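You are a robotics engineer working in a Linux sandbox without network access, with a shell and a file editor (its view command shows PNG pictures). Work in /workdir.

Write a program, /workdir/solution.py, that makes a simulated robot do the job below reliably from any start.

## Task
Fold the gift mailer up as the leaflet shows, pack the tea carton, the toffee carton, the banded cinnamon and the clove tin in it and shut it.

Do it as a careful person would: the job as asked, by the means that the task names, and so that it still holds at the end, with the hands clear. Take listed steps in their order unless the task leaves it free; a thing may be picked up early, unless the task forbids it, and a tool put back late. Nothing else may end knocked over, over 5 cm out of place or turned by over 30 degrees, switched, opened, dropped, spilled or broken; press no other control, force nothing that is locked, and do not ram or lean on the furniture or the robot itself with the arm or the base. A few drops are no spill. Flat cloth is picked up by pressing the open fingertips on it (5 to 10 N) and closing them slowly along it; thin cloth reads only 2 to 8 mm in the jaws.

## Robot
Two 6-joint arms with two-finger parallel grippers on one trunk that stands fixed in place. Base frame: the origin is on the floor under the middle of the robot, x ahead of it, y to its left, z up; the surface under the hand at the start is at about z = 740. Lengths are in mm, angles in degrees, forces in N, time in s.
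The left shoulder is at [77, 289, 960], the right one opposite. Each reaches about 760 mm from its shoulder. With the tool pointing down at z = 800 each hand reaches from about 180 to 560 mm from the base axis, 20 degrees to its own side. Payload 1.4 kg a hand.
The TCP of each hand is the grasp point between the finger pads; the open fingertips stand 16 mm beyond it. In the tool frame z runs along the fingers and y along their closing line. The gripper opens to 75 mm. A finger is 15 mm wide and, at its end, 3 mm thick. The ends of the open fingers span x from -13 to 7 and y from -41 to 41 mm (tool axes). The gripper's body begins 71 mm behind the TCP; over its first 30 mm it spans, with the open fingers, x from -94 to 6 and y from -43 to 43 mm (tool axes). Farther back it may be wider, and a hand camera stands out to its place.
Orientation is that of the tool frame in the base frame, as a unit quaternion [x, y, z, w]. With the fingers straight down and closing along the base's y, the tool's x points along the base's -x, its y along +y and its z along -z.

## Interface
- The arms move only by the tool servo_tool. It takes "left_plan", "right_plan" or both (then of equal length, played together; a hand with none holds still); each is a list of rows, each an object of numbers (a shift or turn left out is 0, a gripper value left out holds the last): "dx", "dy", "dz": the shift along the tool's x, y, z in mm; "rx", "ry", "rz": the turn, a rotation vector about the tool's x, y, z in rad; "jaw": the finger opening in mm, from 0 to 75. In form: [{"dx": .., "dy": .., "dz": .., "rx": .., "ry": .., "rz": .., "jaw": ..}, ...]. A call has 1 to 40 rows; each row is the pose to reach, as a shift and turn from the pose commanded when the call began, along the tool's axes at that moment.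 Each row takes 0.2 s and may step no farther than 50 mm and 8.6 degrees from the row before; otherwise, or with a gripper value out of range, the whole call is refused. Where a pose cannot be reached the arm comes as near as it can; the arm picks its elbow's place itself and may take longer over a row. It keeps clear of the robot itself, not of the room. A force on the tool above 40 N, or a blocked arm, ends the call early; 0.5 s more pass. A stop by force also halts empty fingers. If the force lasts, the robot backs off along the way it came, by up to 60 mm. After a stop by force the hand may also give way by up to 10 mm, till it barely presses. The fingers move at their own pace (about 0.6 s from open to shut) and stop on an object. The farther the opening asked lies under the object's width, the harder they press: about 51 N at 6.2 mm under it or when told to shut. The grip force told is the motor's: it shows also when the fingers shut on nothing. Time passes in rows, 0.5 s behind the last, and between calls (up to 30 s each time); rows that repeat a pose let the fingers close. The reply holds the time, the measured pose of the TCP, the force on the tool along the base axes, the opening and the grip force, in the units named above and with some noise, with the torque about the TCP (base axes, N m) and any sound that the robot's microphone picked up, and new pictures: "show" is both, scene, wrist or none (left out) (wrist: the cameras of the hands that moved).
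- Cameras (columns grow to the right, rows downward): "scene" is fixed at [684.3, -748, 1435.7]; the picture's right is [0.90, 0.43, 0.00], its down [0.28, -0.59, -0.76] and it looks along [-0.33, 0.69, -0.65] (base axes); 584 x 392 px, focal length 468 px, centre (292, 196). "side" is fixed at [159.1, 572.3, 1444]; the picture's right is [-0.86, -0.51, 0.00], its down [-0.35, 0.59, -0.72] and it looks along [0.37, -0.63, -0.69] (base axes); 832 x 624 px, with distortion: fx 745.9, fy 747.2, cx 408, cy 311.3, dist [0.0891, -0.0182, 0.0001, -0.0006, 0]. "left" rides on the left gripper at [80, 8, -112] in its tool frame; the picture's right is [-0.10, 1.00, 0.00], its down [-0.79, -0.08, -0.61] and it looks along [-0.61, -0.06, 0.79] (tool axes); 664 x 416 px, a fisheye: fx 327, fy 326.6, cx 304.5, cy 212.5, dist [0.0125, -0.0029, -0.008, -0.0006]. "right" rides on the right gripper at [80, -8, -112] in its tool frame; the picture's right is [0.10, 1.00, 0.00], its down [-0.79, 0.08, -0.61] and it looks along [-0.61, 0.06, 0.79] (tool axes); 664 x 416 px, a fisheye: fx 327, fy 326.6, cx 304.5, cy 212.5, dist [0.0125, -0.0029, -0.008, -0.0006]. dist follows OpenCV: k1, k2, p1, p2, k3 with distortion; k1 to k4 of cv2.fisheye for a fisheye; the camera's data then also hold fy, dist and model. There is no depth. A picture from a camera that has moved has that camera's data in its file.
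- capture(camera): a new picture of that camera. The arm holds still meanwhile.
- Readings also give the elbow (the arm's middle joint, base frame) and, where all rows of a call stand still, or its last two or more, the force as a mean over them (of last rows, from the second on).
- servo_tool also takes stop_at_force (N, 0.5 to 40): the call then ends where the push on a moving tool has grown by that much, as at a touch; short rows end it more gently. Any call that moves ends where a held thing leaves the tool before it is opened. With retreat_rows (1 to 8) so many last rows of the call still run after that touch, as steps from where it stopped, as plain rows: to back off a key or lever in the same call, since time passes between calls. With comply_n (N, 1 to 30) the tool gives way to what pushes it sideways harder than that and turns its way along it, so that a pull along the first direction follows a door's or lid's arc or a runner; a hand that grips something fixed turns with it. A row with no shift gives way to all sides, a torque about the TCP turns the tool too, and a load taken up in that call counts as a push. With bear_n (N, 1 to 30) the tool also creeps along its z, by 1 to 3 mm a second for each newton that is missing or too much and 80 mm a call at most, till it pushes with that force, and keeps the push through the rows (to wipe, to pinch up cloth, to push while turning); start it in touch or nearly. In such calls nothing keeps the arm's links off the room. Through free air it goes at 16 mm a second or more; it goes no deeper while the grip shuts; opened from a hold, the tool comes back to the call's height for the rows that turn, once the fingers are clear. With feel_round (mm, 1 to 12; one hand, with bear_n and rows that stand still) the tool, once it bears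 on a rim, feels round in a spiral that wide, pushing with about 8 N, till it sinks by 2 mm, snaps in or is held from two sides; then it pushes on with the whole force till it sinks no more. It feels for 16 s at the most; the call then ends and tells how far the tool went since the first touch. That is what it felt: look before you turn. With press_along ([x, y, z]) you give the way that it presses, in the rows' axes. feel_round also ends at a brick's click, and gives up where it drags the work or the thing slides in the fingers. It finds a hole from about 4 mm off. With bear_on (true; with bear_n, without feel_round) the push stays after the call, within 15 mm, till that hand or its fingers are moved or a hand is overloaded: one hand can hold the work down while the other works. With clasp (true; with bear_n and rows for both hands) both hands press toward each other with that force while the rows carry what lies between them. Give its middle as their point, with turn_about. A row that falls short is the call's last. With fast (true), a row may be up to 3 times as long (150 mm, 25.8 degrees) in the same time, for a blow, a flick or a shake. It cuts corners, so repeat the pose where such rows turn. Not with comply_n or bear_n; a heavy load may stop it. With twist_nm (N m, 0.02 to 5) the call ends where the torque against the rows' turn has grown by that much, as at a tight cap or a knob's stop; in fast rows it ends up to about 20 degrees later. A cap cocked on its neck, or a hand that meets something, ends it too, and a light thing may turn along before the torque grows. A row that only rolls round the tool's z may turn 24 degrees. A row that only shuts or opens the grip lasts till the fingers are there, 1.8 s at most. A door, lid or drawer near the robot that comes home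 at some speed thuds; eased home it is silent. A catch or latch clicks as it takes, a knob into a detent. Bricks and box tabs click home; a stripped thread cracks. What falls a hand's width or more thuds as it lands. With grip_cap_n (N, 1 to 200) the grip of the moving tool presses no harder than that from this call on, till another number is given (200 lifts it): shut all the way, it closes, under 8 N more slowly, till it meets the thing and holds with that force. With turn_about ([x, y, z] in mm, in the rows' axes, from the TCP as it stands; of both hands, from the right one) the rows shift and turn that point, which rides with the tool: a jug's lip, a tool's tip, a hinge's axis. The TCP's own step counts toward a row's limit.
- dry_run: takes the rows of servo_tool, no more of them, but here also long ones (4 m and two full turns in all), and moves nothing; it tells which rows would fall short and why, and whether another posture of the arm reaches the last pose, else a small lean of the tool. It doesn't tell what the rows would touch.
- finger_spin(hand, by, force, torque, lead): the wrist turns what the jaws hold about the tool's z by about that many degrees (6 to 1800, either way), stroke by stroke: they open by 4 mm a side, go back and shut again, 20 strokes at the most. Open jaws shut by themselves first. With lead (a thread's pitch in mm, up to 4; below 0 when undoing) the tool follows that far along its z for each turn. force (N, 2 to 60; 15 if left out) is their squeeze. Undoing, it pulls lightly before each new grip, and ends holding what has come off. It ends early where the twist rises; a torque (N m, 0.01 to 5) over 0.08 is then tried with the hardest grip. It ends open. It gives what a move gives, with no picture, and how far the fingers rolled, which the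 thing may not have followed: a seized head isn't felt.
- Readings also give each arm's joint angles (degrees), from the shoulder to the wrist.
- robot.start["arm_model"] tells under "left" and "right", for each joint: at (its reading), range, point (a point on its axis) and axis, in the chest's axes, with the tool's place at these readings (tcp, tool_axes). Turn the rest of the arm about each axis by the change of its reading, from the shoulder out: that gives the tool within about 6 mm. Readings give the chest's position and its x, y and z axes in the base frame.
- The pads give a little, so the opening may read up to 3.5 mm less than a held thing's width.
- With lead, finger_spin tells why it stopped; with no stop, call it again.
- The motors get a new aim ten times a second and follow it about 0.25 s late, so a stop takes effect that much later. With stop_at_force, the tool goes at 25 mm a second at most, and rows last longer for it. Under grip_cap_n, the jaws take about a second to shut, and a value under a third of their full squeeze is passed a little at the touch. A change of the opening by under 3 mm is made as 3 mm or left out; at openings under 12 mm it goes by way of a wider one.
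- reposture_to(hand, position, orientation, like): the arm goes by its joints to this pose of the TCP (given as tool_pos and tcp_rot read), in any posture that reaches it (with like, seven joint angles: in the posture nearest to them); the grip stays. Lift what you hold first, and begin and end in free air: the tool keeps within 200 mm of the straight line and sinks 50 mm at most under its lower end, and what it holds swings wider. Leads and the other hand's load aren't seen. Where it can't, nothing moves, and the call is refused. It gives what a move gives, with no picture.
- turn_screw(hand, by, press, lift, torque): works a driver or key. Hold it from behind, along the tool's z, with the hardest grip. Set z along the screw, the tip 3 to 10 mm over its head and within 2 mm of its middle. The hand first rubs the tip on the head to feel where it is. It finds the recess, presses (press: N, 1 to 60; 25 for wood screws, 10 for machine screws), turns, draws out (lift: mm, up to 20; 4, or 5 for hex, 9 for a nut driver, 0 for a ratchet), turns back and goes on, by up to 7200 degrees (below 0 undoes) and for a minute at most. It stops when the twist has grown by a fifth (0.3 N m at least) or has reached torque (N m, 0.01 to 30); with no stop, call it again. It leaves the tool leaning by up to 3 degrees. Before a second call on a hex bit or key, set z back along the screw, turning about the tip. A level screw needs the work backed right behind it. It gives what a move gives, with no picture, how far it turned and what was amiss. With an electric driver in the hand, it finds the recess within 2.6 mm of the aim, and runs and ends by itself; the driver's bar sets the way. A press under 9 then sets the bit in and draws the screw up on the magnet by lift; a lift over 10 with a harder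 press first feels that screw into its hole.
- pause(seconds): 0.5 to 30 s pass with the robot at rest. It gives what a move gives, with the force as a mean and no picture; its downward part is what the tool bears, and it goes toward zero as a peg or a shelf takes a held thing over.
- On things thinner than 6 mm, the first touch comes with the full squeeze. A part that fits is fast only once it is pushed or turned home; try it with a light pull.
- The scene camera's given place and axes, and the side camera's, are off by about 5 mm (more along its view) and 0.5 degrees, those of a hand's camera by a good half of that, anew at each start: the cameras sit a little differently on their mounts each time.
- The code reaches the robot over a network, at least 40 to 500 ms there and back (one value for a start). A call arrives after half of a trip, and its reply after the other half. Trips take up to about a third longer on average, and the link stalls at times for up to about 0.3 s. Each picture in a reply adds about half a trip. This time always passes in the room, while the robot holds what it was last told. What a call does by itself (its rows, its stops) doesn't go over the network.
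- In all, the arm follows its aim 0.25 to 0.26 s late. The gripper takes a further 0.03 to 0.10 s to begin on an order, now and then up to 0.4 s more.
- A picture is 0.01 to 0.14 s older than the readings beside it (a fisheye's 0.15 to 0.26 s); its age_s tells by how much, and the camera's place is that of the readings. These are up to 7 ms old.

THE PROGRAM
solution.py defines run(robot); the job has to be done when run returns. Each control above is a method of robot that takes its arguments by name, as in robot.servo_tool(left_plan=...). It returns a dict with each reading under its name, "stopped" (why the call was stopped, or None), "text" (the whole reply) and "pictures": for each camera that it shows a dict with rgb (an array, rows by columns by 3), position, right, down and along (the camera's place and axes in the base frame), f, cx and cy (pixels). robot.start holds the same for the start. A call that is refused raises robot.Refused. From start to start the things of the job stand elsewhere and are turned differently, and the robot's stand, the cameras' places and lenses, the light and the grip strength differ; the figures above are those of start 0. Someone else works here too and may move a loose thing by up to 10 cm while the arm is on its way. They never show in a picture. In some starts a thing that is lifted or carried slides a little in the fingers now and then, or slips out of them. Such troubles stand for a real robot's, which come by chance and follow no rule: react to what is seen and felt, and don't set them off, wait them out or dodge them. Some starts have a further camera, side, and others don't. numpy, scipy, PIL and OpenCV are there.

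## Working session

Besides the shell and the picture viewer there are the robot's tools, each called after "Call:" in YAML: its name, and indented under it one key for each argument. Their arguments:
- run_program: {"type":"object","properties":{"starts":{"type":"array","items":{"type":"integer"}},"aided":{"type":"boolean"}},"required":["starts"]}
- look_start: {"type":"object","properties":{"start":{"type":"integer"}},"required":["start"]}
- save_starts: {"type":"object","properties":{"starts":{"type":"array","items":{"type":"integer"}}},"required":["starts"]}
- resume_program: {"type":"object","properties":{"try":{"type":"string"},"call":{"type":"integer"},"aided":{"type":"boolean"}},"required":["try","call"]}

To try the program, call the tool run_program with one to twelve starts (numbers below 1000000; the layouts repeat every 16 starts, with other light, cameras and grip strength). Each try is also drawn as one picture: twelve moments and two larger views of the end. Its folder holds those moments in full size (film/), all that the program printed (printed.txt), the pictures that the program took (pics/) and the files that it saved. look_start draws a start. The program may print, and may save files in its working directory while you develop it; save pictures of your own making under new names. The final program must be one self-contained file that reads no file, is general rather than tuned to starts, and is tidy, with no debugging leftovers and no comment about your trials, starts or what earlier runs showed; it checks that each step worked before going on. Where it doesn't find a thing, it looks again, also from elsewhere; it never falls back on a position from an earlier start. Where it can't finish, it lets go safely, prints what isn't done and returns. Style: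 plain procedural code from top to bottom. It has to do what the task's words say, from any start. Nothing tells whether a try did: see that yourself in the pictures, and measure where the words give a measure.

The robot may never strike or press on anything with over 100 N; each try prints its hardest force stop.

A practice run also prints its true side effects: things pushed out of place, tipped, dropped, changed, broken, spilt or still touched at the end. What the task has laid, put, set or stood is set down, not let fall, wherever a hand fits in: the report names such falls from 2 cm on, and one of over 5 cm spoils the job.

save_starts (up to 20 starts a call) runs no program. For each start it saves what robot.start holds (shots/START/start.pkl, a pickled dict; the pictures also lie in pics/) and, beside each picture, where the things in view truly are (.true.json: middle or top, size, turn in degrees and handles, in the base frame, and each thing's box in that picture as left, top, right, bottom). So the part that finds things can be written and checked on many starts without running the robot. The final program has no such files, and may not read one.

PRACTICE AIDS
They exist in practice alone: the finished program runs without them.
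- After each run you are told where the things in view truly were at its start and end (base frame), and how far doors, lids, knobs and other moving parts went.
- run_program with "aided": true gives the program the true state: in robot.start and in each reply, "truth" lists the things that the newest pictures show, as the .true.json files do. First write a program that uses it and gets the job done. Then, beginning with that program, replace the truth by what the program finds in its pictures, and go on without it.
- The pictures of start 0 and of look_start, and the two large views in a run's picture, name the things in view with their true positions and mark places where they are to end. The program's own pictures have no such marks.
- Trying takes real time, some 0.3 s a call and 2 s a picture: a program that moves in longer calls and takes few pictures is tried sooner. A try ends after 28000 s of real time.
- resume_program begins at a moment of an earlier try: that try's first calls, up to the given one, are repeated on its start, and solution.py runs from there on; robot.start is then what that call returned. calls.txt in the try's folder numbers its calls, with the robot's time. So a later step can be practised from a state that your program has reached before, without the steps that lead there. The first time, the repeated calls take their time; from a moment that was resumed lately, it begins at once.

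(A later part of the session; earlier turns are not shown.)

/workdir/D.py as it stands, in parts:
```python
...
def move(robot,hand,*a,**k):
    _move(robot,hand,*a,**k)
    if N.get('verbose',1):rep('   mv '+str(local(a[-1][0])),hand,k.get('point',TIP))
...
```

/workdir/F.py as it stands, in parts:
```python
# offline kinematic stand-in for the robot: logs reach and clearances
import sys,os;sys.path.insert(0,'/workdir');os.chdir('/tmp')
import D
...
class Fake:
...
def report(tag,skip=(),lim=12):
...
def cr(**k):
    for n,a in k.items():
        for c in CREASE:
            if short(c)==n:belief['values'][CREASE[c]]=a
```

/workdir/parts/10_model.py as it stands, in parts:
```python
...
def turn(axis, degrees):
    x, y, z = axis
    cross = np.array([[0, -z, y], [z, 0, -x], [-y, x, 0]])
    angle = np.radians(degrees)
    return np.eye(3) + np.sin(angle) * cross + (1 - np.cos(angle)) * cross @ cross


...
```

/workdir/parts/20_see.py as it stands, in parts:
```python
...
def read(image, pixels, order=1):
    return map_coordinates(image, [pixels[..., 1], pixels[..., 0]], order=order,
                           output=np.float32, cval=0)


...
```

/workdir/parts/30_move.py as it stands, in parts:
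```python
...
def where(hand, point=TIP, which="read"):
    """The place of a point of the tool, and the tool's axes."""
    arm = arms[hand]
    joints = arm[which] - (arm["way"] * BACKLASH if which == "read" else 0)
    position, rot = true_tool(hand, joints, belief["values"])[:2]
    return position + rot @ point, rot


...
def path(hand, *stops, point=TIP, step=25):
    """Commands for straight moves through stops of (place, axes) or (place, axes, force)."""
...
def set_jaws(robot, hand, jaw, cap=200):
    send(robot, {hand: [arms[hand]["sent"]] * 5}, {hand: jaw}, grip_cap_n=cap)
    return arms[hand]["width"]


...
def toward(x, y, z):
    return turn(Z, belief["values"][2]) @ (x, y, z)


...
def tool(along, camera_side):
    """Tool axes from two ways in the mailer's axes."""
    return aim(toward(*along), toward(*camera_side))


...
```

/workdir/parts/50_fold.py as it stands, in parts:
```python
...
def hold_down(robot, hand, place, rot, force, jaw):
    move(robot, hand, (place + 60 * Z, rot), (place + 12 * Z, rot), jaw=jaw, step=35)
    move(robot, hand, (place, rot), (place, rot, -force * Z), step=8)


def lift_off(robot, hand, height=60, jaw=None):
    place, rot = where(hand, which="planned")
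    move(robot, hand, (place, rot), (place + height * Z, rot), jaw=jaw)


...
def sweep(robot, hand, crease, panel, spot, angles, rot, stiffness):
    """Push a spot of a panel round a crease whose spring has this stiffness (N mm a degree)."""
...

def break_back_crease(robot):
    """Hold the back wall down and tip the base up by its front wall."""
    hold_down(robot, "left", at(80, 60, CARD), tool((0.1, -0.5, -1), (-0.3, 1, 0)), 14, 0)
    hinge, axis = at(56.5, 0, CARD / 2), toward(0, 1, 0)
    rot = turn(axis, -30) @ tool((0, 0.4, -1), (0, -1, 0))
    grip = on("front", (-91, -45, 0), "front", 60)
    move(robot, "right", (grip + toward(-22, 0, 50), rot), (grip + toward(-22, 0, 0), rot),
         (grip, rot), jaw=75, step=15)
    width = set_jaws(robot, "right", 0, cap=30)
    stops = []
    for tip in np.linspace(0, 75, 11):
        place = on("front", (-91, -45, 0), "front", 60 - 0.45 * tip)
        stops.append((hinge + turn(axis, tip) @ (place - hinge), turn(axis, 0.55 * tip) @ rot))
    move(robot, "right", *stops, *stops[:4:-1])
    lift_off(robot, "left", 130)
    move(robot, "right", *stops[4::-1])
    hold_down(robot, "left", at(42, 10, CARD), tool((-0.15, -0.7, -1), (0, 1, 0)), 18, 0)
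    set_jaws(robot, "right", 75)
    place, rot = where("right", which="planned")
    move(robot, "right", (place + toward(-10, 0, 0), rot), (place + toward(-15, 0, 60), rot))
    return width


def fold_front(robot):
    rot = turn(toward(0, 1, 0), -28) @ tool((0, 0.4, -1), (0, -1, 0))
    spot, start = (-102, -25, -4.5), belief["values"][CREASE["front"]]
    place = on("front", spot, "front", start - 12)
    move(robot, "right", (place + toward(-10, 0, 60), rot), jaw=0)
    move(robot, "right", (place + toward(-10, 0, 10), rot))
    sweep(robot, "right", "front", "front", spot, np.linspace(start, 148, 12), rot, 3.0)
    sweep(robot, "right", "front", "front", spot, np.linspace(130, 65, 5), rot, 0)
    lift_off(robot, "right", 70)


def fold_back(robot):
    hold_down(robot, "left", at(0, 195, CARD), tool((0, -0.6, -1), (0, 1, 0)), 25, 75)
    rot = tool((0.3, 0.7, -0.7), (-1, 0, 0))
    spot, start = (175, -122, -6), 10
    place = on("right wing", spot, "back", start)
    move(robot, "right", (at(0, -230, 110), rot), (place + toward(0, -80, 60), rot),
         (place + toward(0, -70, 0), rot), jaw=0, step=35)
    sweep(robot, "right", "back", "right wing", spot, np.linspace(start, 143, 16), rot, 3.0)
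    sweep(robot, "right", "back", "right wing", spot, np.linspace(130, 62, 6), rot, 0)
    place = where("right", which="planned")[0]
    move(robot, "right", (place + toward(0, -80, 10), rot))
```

View /tmp/g.png

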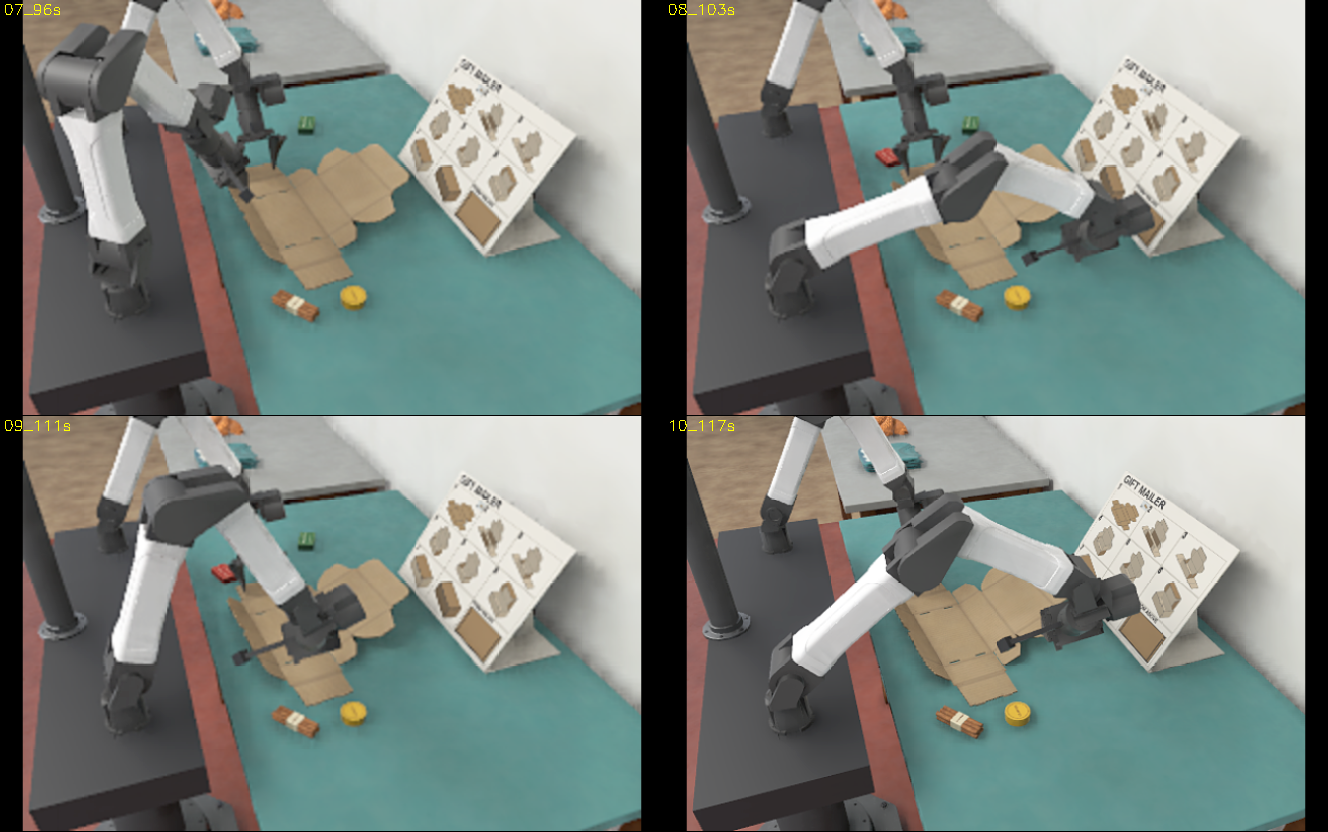

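```bash
cd /workdir; python3 - <<'E'
s=open('parts/50_fold.py').read()
i=s.index("def break_back_crease")
s=s[:i]+'''def fold_front(robot):
    """Grip the front wall, tip the base up by it to crease the back wall, then overfold it."""
    hold_down(robot, "left", at(80, 60, CARD), tool((0.1, -0.5, -1), (-0.3, 1, 0)), 14, 0)
    hinge, axis = at(56.5, 0, CARD / 2), toward(0, 1, 0)
    upright = tool((0, 0.65, -1), (0, -1, 0))

    def grip(angle, tip=0, force=0):
        place = on("front", (-91, -40, 0), "front", angle)
        return (hinge + turn(axis, tip) @ (place - hinge), turn(axis, angle + tip - 90) @ upright,
                -force * Z)

    place, rot, _ = grip(60)
    move(robot, "right", (place + toward(-22, 0, 50), rot), (place + toward(-22, 0, 0), rot),
         (place, rot), jaw=75, step=15)
    width = set_jaws(robot, "right", 0, cap=30)
    tips = [grip(60 - 0.4 * tip, tip) for tip in np.linspace(0, 80, 11)]
    move(robot, "right", *tips, *tips[:4:-1])
    lift_off(robot, "left", 130)
    move(robot, "right", *tips[4::-1])
    hold_down(robot, "left", at(0, 195, CARD), tool((0, -0.6, -1), (0, 1, 0)), 22, 75)
    move(robot, "right", *[grip(angle) for angle in np.linspace(60, 144, 12)])
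    move(robot, "right", *[grip(angle) for angle in np.linspace(135, 75, 7)])
    set_jaws(robot, "right", 40)
    place, rot, _ = grip(75)
    move(robot, "right", (place - 50 * rot[:, 2] + 25 * Z, rot))
    return width


def fold_back(robot):
    rot = tool((0.25, 0.8, -0.55), (-1, 0, 0))
    spot, start = (180, -108, -6), 8
    place = on("right wing", spot, "back", start)
    move(robot, "right", (at(0, -230, 110), rot), (place + toward(0, -80, 60), rot),
         (place + toward(0, -70, 0), rot), jaw=0, step=35)
    sweep(robot, "right", "back", "right wing", spot, np.linspace(start, 143, 16), rot, 3.0)
    sweep(robot, "right", "back", "right wing", spot, np.linspace(130, 62, 6), rot, 0)
    place = where("right", which="planned")[0]
    move(robot, "right", (place + toward(0, -80, 10), rot))
'''
open('parts/50_fold.py','w').write(s)
E
cat > /tmp/t2.py <<'E'
import sys;sys.path.insert(0,'/workdir')
from F import *
for x in(375,400,425):
  try:
    r=Fake(x,0,0,front=20)
    fold_front(r);report(f'ff{x}',('front','rfe'));cr(front=73,back=25)
    fold_back(r);report('fb')
  except Trouble as e:print(e);report('err')
E
python3 /tmp/t2.py
```

```text
the right hand cannot reach [346. -40. 762.]
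err l n=55 room 23(J4) apart 62
err r n=54 room 15(J4) apart 49 | front finger 0@26 | plate arm 34@24
the right hand cannot reach [368. -40. 765.]
err l n=55 room 23(J4) apart 61
err r n=54 room 8(J4) apart 49 | front finger 0@26
the right hand cannot reach [473. -40. 885.]
err l n=25 room 22(J4) apart 257
err r n=32 room 23(J4) apart 86 | front finger 0@26
```

```bash
cd /workdir && ls
```

```text
D.py
F.py
L.py
__pycache__
dev.py
kin.py
last.sh
lib0.py
parts
pics
runs
s0.pkl
shots
show.py
solution.py
start0
```

```bash
cd /workdir && cat parts/10_model.py parts/20_see.py
```

```text
import cv2
import numpy as np
from scipy.ndimage import gaussian_filter, gaussian_filter1d, map_coordinates
from scipy.spatial.transform import Rotation

TABLE = 740.0
CARD = 2.8
X, Y, Z = np.eye(3)
SIDE = {"left": 1, "right": -1}
OTHER = {"left": "right", "right": "left"}


def unit(vector):
    return vector / (np.linalg.norm(vector, axis=-1, keepdims=True) + 1e-12)


def dot(a, b):
    return np.sum(a * b, axis=-1)


def turn(axis, degrees):
    x, y, z = axis
    cross = np.array([[0, -z, y], [z, 0, -x], [-y, x, 0]])
    angle = np.radians(degrees)
    return np.eye(3) + np.sin(angle) * cross + (1 - np.cos(angle)) * cross @ cross


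def wrap(degrees, period=360):
    return (degrees + period / 2) % period - period / 2


# ---------------------------------------------------------------- the arms

JOINT_POINTS = np.array([[60, 0, 960], [80, 0, 960], [80, 0, 1224], [325, 0, 1284],
                         [325, 0, 1210], [325, 0, 1174.0]]) - 300 * Y
JOINT_AXES = np.array([Z, Y, Y, Y, -X, -Z])
JOINT_ZERO = np.array([0, 0, 90, 90, 90, 0.0])
JOINT_LOW = np.array([-148, -88, 2, -88, 2, -118.0])
JOINT_HIGH = np.array([173, 118, 175, 88, 178, 118.0])
TOOL_ZERO = np.array([281, -300, 1043.7])
TOOL_DOWN = np.diag([-1, 1, -1.0])


def forward(hand, joints):
    """TCP, tool axes, and a point on and the direction of each joint's axis."""
    rot, shift, points, axes = np.eye(3), np.zeros(3), [], []
    for point, axis, angle in zip(JOINT_POINTS, JOINT_AXES, joints - JOINT_ZERO):
        points.append(rot @ point + shift)
        axes.append(rot @ axis)
        step = turn(axis, angle)
        shift = shift + rot @ (point - step @ point)
        rot = rot @ step
    mirror = np.diag([1, -SIDE[hand], 1])
    return (mirror @ (rot @ TOOL_ZERO + shift), mirror @ rot @ TOOL_DOWN @ mirror,
            np.array(points) @ mirror, -SIDE[hand] * np.array(axes) @ mirror)


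def inverse(hand, position, rot):
    """Joint angles for a tool pose, and the room left to the nearest limit."""
    mirror = np.diag([1, -SIDE[hand], 1])
    position, rot = mirror @ position, mirror @ rot @ mirror
    wrist = position - 166.3 * rot[:, 2] - 44 * rot[:, 0] - JOINT_POINTS[0]
    swing = np.degrees(np.arctan2(wrist[1], wrist[0]))
    rot = turn(Z, -swing) @ rot
    pitch = np.arctan2(-rot[0, 2], -rot[2, 2])
    lean = -np.degrees(np.arcsin(np.clip(rot[1, 2], -1, 1)))
    rest = (turn(Y, np.degrees(pitch)) @ turn(-X, lean)).T @ rot @ TOOL_DOWN
    out = np.hypot(wrist[0], wrist[1]) - 20 + 74 * np.sin(pitch)
    up = wrist[2] + 74 * np.cos(pitch)
    upper, fore, span = 264, np.hypot(245, 60), np.hypot(out, up)
    bend = np.arccos(np.clip((span**2 - upper**2 - fore**2) / (2 * upper * fore), -1, 1))
    shoulder = np.arctan2(out, up) - np.arctan2(fore * np.sin(bend), upper + fore * np.cos(bend))
    elbow = bend + np.arctan2(60, 245)
    joints = np.r_[swing, np.degrees([shoulder, elbow, pitch + np.pi - shoulder - elbow]),
                   90 + lean, -np.degrees(np.arctan2(rest[1, 0], rest[0, 0]))]
    return joints, min((joints - JOINT_LOW).min(), (JOINT_HIGH - joints).min(),
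                       upper + fore - span)


# -------------------------------------------------------------- the mailer
# Its own axes: x from the front wall to the lid, y to the left, z up.

def mirrored(half):
    return half + [(x, -y) for x, y in half[::-1]]


def lay_out_panels():
    """Each panel's parent, its way out from its crease, that crease's place, and its outline."""
    panels = {
        "base": (None, X, 0, mirrored([(-56.5, 103.2), (56.5, 103.2)])),
        "front": ("base", -X, 56.5, mirrored(
            [(-56.5, 100), (-119.2, 100), (-119.2, 10), (-113, 8), (-109.5, 3)])),
        "back": ("base", X, 56.5, mirrored([(56.5, 100), (119.5, 100)])),
        "lid": ("back", X, 119.5, mirrored([(119.5, 92), (229.5, 92)])),
        "tuck": ("lid", X, 229.5, mirrored(
            [(229.5, 87.8), (264, 87.8), (275, 85), (283.5, 77), (286.3, 66)])),
    }
    ear = np.array([(59, 100), (59, 152), (102, 152), (115.6, 128), (117, 100)])
    wing = [(120, 92), (124.4, 104.4), (135, 120.3), (152, 135.4), (171, 146), (204, 146),
            (223.6, 92)]
    inner = [(54, 173), (51, 233.7), (41, 233.7), (40, 236), (20, 236), (19, 233.7)]
    for side, sign in SIDE.items():
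        for name, parent, crease, outline in [
            ("front ear", "front", 100, ear * (-1, 1)),
            ("back ear", "back", 100, ear),
            ("wing", "lid", 92, wing),
            ("outer", "base", 103.2,
             [(58.2, 103.2), (58.2, 166.3), (-58.2, 166.3), (-58.2, 103.2)]),
            ("top", side + " outer", 166.3, [(54, 166.3), (54, 173), (-54, 173), (-54, 166.3)]),
            ("inner", side + " top", 173, inner + [(-x, y) for x, y in inner[::-1]]),
        ]:
            panels[f"{side} {name}"] = (parent, sign * Y, crease, np.array(outline) * (1, sign))
    return panels


PANELS = lay_out_panels()
NAMES = list(PANELS)
PARENTS = [NAMES.index(panel[0]) if panel[0] else -1 for panel in PANELS.values()]
SLOTS = [np.array([(18, 93), (41.5, 93), (41.5, 98.5), (18, 98.5)]) * (a, b)
         for a in (1, -1) for b in (1, -1)]


def draw_blank():
    """The flat blank as a map of panel numbers, two cells a millimetre."""
    chart = np.full((1200, 1200), -1, np.int16)
    shapes = [(panel[3], number) for number, panel in enumerate(PANELS.values())]
    for outline, number in shapes + [(slot, -1) for slot in SLOTS]:
        cv2.fillPoly(chart, [np.int32(np.round(np.array(outline) * 2 + 600))], number)
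    return chart


BLANK = draw_blank()


def panel_at(flat):
    cell = np.clip(np.round(flat[..., :2] * 2 + 600), 0, 1199).astype(int)
    return BLANK[cell[..., 1], cell[..., 0]]


def sample_edges():
    """Points along all edges: panel, place, outward normal, and whether it is a crease."""
    rows = []
    shapes = [(panel[3], number) for number, panel in enumerate(PANELS.values())]
    for outline, number in shapes + [(slot, 0) for slot in SLOTS]:
        corners = np.c_[np.array(outline, float), np.zeros(len(outline))]
        for a, b in zip(corners, np.roll(corners, -1, axis=0)):
            count = int(np.linalg.norm(b - a) / 4)
            for point in a + np.outer((np.arange(count) + 0.5) / max(count, 1), b - a):
                normal = unit(np.cross(b - a, Z))
                if panel_at(point - 1.5 * normal) != number:
                    normal = -normal
                beyond = panel_at(point + 1.5 * normal)
                if beyond < 0 or PARENTS[beyond] != number:
                    rows.append((number, point, normal, beyond >= 0 and beyond == PARENTS[number]))
    return [np.array(column) for column in zip(*rows)]


EDGE_PANEL, EDGE_POINT, EDGE_NORMAL, EDGE_CREASE = sample_edges()

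# What is estimated: the mailer's place, its creases, and the errors of joints and cameras.
PLACE = slice(0, 3)
CREASE = {name: 2 + number for number, name in enumerate(NAMES) if number}
BUILD = {"left": slice(19, 32), "right": slice(32, 45)}
PLAY = {"left": slice(45, 51), "right": slice(51, 57)}
MOUNT = {"left": slice(57, 63), "right": slice(63, 69), "scene": slice(69, 75),
         "side": slice(75, 81)}


def panel_frames(values):
    """For each panel the turn and shift that take the flat blank to the room."""
    rots = [turn(Z, values[2])]
    shifts = [np.array([values[0], values[1], TABLE + CARD / 2])]
    for name, parent in zip(NAMES[1:], PARENTS[1:]):
        out, crease = PANELS[name][1:3]
        step = turn((out[1], -out[0], 0), values[CREASE[name]])
        shifts.append(shifts[parent] + rots[parent] @ (out - step @ out) * crease)
        rots.append(rots[parent] @ step)
    return np.array(rots), np.array(shifts)


def card_hits(frames, eye, points):
    """How far from the eye each ray through the points meets each panel (inf for a miss)."""
    rots, shifts = frames
    eyes = np.einsum("kji,kj->ki", rots, eye - shifts)[:, None]
    rays = np.einsum("kji,nj->kni", rots, unit(points - eye))
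    far = -eyes[..., 2] / (rays[..., 2] + 1e-9)
    hit = panel_at(eyes + far[..., None] * rays) == np.arange(len(NAMES))[:, None]
    return np.where(hit & (far > 0), far, np.inf)


# ------------------------------------------------------------------ seeing

CARD_HUE = np.array([0.07, 0.085])
TABLE_HUE = np.array([-0.135, 0.015])
JOINT_PLAY = np.array([0.1, 0.12, 0.12, 0.25, 0.25, 0.25])
BACKLASH = np.array([0.17, 0.08, 0.06, 0.06, 0.1, 0.06])
belief = {}
arms = {}


def start_belief():
    build = [1, 1.5, 1.5, 2.5, 1.5, 1.5, 5, 5, 5, 3, 3, 0.7, 0.7]
    spread = np.r_[300, 300, 90, np.full(16, 0.2), build, build, JOINT_PLAY, JOINT_PLAY,
                   np.tile([2.5, 2.5, 4, 0.35, 0.35, 0.35], 2), np.tile([5, 5, 8, 0.5, 0.5, 0.5], 2)]
    belief.update(values=np.zeros(len(spread)), cover=np.diag(spread**2))


def assume(index, value, spread):
    """Forget what was known of some estimates and start them anew."""
    belief["values"][index] = value
    belief["cover"][index, :] = belief["cover"][:, index] = 0
    doubt(index, spread)


def doubt(index, spread):
    index = np.arange(len(belief["values"]))[index]
    belief["cover"][index, index] += np.square(spread)


def true_tool(hand, joints, values):
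    """Where the tool really is: the joints' zeros, the arm's seat and its links are all off."""
    error = values[BUILD[hand]]
    position, rot, points, axes = forward(hand, joints + error[:6] + values[PLAY[hand]])
    slides = np.vstack([X, Y, Z, unit(points[2] - points[1]), unit(points[3] - points[2])])
    seat = turn(X, error[11]) @ turn(Y, error[12])
    position = points[0] + seat @ (position + error[6:11] @ slides - points[0])
    return position, seat @ rot, points, axes, slides


def take_view(name, picture):
    """A picture with its hue, its masks of card and table, and the joints behind it."""
    rgb = gaussian_filter(picture["rgb"].astype(np.float32), (0.7, 0.7, 0))
    light = rgb.sum(axis=2) + 20
    hue = (rgb[..., :2] - rgb[..., 1:]) / light[..., None]
    card = (np.linalg.norm(hue - CARD_HUE, axis=2) < 0.045) & (light > 80)
    table = np.linalg.norm(hue - TABLE_HUE, axis=2) < 0.06
    view = dict(picture, name=name, hue=hue, light=light, card=card, table=table)
    if name in SIDE:
        arm = arms[name]
        view.update(read=forward(name, arm["read"]), joints=arm["read"] - arm["way"] * BACKLASH)
    return view


def true_camera(view, values):
    """A camera's place and axes, with the estimated errors taken out."""
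    name = view["name"]
    eye, axes = np.array(view["position"]), np.c_[view["right"], view["down"], view["along"]]
    if name in SIDE:
        position, rot = true_tool(name, view["joints"], values)[:2]
        change = rot @ view["read"][1].T
        eye, axes = position + change @ (eye - view["read"][0]), change @ axes
    error = values[MOUNT[name]]
    return eye + axes @ error[:3], axes @ Rotation.from_rotvec(np.radians(error[3:])).as_matrix()


def project(view, camera, points):
    local = (points - camera[0]) @ camera[1]
    radius = np.hypot(local[..., 0], local[..., 1]) + 1e-9
    angle = np.arctan2(radius, local[..., 2])
    k = view.get("dist", np.zeros(5))
    if view.get("model") == "fisheye":
        bent = np.minimum(angle, 1.3) * np.polyval(np.r_[k[::-1], 1], np.minimum(angle, 1.3)**2)
    else:
        bent = np.tan(np.minimum(angle, 0.9))
        bent = bent * (1 + k[0] * bent**2 + k[1] * bent**4)
    focal = np.array([view["f"], view.get("fy", view["f"])])
    return local[..., :2] * (bent / radius)[..., None] * focal + (view["cx"], view["cy"])


def read(image, pixels, order=1):
    return map_coordinates(image, [pixels[..., 1], pixels[..., 0]], order=order,
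                           output=np.float32, cval=0)


def visible_edges(values, eye):
    """The mailer's edge points in sight: panel, place, way across, and what lies behind."""
    frames = rots, shifts = panel_frames(values)
    rot = rots[EDGE_PANEL]
    points = np.einsum("nij,nj->ni", rot, EDGE_POINT) + shifts[EDGE_PANEL]
    normal, face = np.einsum("nij,nj->ni", rot, EDGE_NORMAL), rot[:, :, 2]
    ray = unit(points - eye)
    across = unit(np.cross(np.cross(face, normal), ray))
    across *= np.sign(dot(across, normal))[:, None]
    hidden = card_hits(frames, eye, points).min(axis=0) < dot(points - eye, ray) - 5
    free = np.isinf(card_hits(frames, eye, points + 4 * across).min(axis=0)) & ~EDGE_CREASE
    skin = np.where(free | (dot(normal, ray) > 0), np.sign(dot(across, face)), 0)
    skin = np.where(EDGE_CREASE, -np.sign(dot(face, ray)), skin)
    points = points + face * (skin * CARD / 2)[:, None]
    return EDGE_PANEL[~hidden], points[~hidden], across[~hidden], free[~hidden]


def match_edges(view, values, reach):
    """Find the edges within reach pixels of where they are expected; the misses are in mm."""
    camera = true_camera(view, values)
    panel, points, across, free = visible_edges(values, camera[0])
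    pixels = project(view, camera, points)
    way = project(view, camera, points + across) - pixels
    scale = np.linalg.norm(way, axis=1) + 1e-9
    steps = np.arange(-reach - 5, reach + 5.1, 0.5)
    lines = pixels[:, None] + steps[:, None] * unit(way)[:, None]
    card, table = read(view["card"], lines, 0), read(view["table"], lines, 0)
    inside = np.maximum(card[:, :-20], card[:, 4:-16])
    red = read(view["hue"][..., 0], lines)
    rim = (red[:, 7:-13] - red[:, 13:-7]) * inside * np.maximum(table[:, 20:], table[:, 16:-4])
    shade = np.log(read(view["light"], lines) + 1)
    line = gaussian_filter1d(np.abs(shade[:, 8:-12] - shade[:, 12:-8]), 3, axis=1)
    line *= inside * np.maximum(card[:, 20:], card[:, 16:-4]) * (reach <= 6)
    strength = np.where(free[:, None], rim / 0.07, line / 0.04)
    best = strength.argmax(axis=1)
    near = np.abs(np.arange(strength.shape[1]) - best[:, None]) <= 4
    weight = near * np.maximum(strength - 0.6 * strength.max(axis=1, keepdims=True), 0)
    miss = weight @ steps[10:-10] / (weight.sum(axis=1) + 1e-9) / scale
    found = (strength.max(axis=1) > 1) & (best > 0) & (best < strength.shape[1] - 1)
    noise = np.where(free, 0.4, 1.2) + 1 / scale
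    return panel[found], points[found], across[found], miss[found], noise[found], scale[found]


def sensitivity(view, values, points, across, panel=None):
    """How far the points seem to shift across their edges for a unit of each estimate."""
    def lever(point, axis):
        return np.radians(dot(across, np.cross(axis, points - point)))

    name = view["name"]
    table = np.zeros((len(points), len(values)))
    eye, axes = true_camera(view, values)
    table[:, MOUNT[name]] = -np.c_[across @ axes, np.transpose([lever(eye, a) for a in axes.T])]
    if panel is None:
        return table
    if name in SIDE:
        pivots, axes, slides = true_tool(name, view["joints"], values)[2:]
        table[:, PLAY[name]] = -np.transpose([lever(*joint) for joint in zip(pivots, axes)])
        table[:, BUILD[name]] = np.c_[table[:, PLAY[name]], -across @ slides.T,
                                      -lever(pivots[0], X), -lever(pivots[0], Y)]
    rots, shifts = panel_frames(values)
    table[:, PLACE] = np.c_[across[:, :2], lever(shifts[0], Z)]
    chain = panel.copy()
    while chain.max(initial=0) > 0:
        for number in np.unique(chain[chain > 0]):
            out, crease = PANELS[NAMES[number]][1:3]
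            swing = lever(rots[number] @ out * crease + shifts[number],
                          rots[number] @ np.cross(out, Z))
            table[chain == number, CREASE[NAMES[number]]] = swing[chain == number]
        chain = np.where(chain > 0, np.take(PARENTS, chain), 0)
    return table


def fit_views(views, reaches=(20, 12, 6, 4, 3, 3)):
    """Improve the belief by the edges in these views."""
    prior, values = np.linalg.inv(belief["cover"]), belief["values"].copy()
    for reach in reaches:
        found = [match_edges(view, values, reach) for view in views]
        table = np.vstack([sensitivity(view, values, points, across, panel)
                           for view, (panel, points, across, *_) in zip(views, found)])
        miss, noise, scale = (np.concatenate(column) for column in list(zip(*found))[3:])
        step = np.zeros(len(values))
        for width in (reach / 2, reach / 4, reach / 5):
            weight = 1 / (1 + ((miss - table @ step) * scale / width)**2) / (2 * noise)**2
            known = prior + table.T @ (table * weight[:, None])
            step = np.linalg.solve(known, table.T @ (weight * miss)
                                   + prior @ (belief["values"] - values))
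        values += step
    belief.update(values=values, cover=np.linalg.inv(known))
    return len(miss), np.median(np.abs(miss - table @ step) * scale)


def measure(table, miss, noise):
    """Improve the belief by measurements with these sensitivities."""
    cover = belief["cover"]
    gain = cover @ table.T @ np.linalg.inv(table @ cover @ table.T + noise**2 * np.eye(len(miss)))
    belief.update(values=belief["values"] + gain @ miss, cover=cover - gain @ table @ cover)


def find_fingertip(brightness, pixel):
    """The middle of the topmost part of the dark finger near a pixel."""
    column, row = np.int32(pixel) - (28, 32)
    patch = brightness[row:row + 58, column:column + 57].astype(float)
    dark, light = np.percentile(patch[-8:], 10), np.percentile(patch[:24], 25)
    share = np.clip((light - patch) / (light - dark + 1e-6) * 2 - 0.5, 0, 1)
    solid = cv2.morphologyEx(np.uint8(share > 0.5), cv2.MORPH_OPEN, np.ones((3, 3)))
    count, labels = cv2.connectedComponents(solid)
    if count < 2 or light < dark + 25:
        return None
    finger = labels == np.bincount(labels[-1], minlength=count)[1:].argmax() + 1
    if finger[:3].any() or not 120 < finger.sum() < 1600:
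        return None
    share *= cv2.dilate(np.uint8(finger), np.ones((5, 5)))
    above = np.cumsum(share.sum(axis=1)) - share.sum(axis=1)
    share *= np.clip((30 - above) / (share.sum(axis=1) + 1e-6), 0, 1)[:, None]
    return np.tensordot(np.indices(share.shape)[::-1], share) / share.sum() + (column, row)


def fit_fingertips(views):
    """Learn how a hand's camera sits from the open fingertips, which are dark in all its views."""
    view, values = views[-1], belief["values"]
    brightness = np.max([view["rgb"] for view in views], axis=(0, 3))
    position, rot = true_tool(view["name"], view["joints"], values)[:2]
    camera = true_camera(view, values)
    tables, misses = [], []
    for point in position + np.array([[5, -38.9, 15], [5, 38.9, 15]]) @ rot.T:
        pixel = project(view, camera, point)
        seen = find_fingertip(brightness, pixel)
        if seen is None:
            return False
        across = aim(point - camera[0], camera[1][:, 0]).T[:2]
        misses.append(np.linalg.solve((project(view, camera, point + across) - pixel).T,
                                      seen - pixel))
        tables.append(sensitivity(view, values, np.array([point, point]), across))
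    measure(np.vstack(tables), np.concatenate(misses), 0.3)
    return True
```

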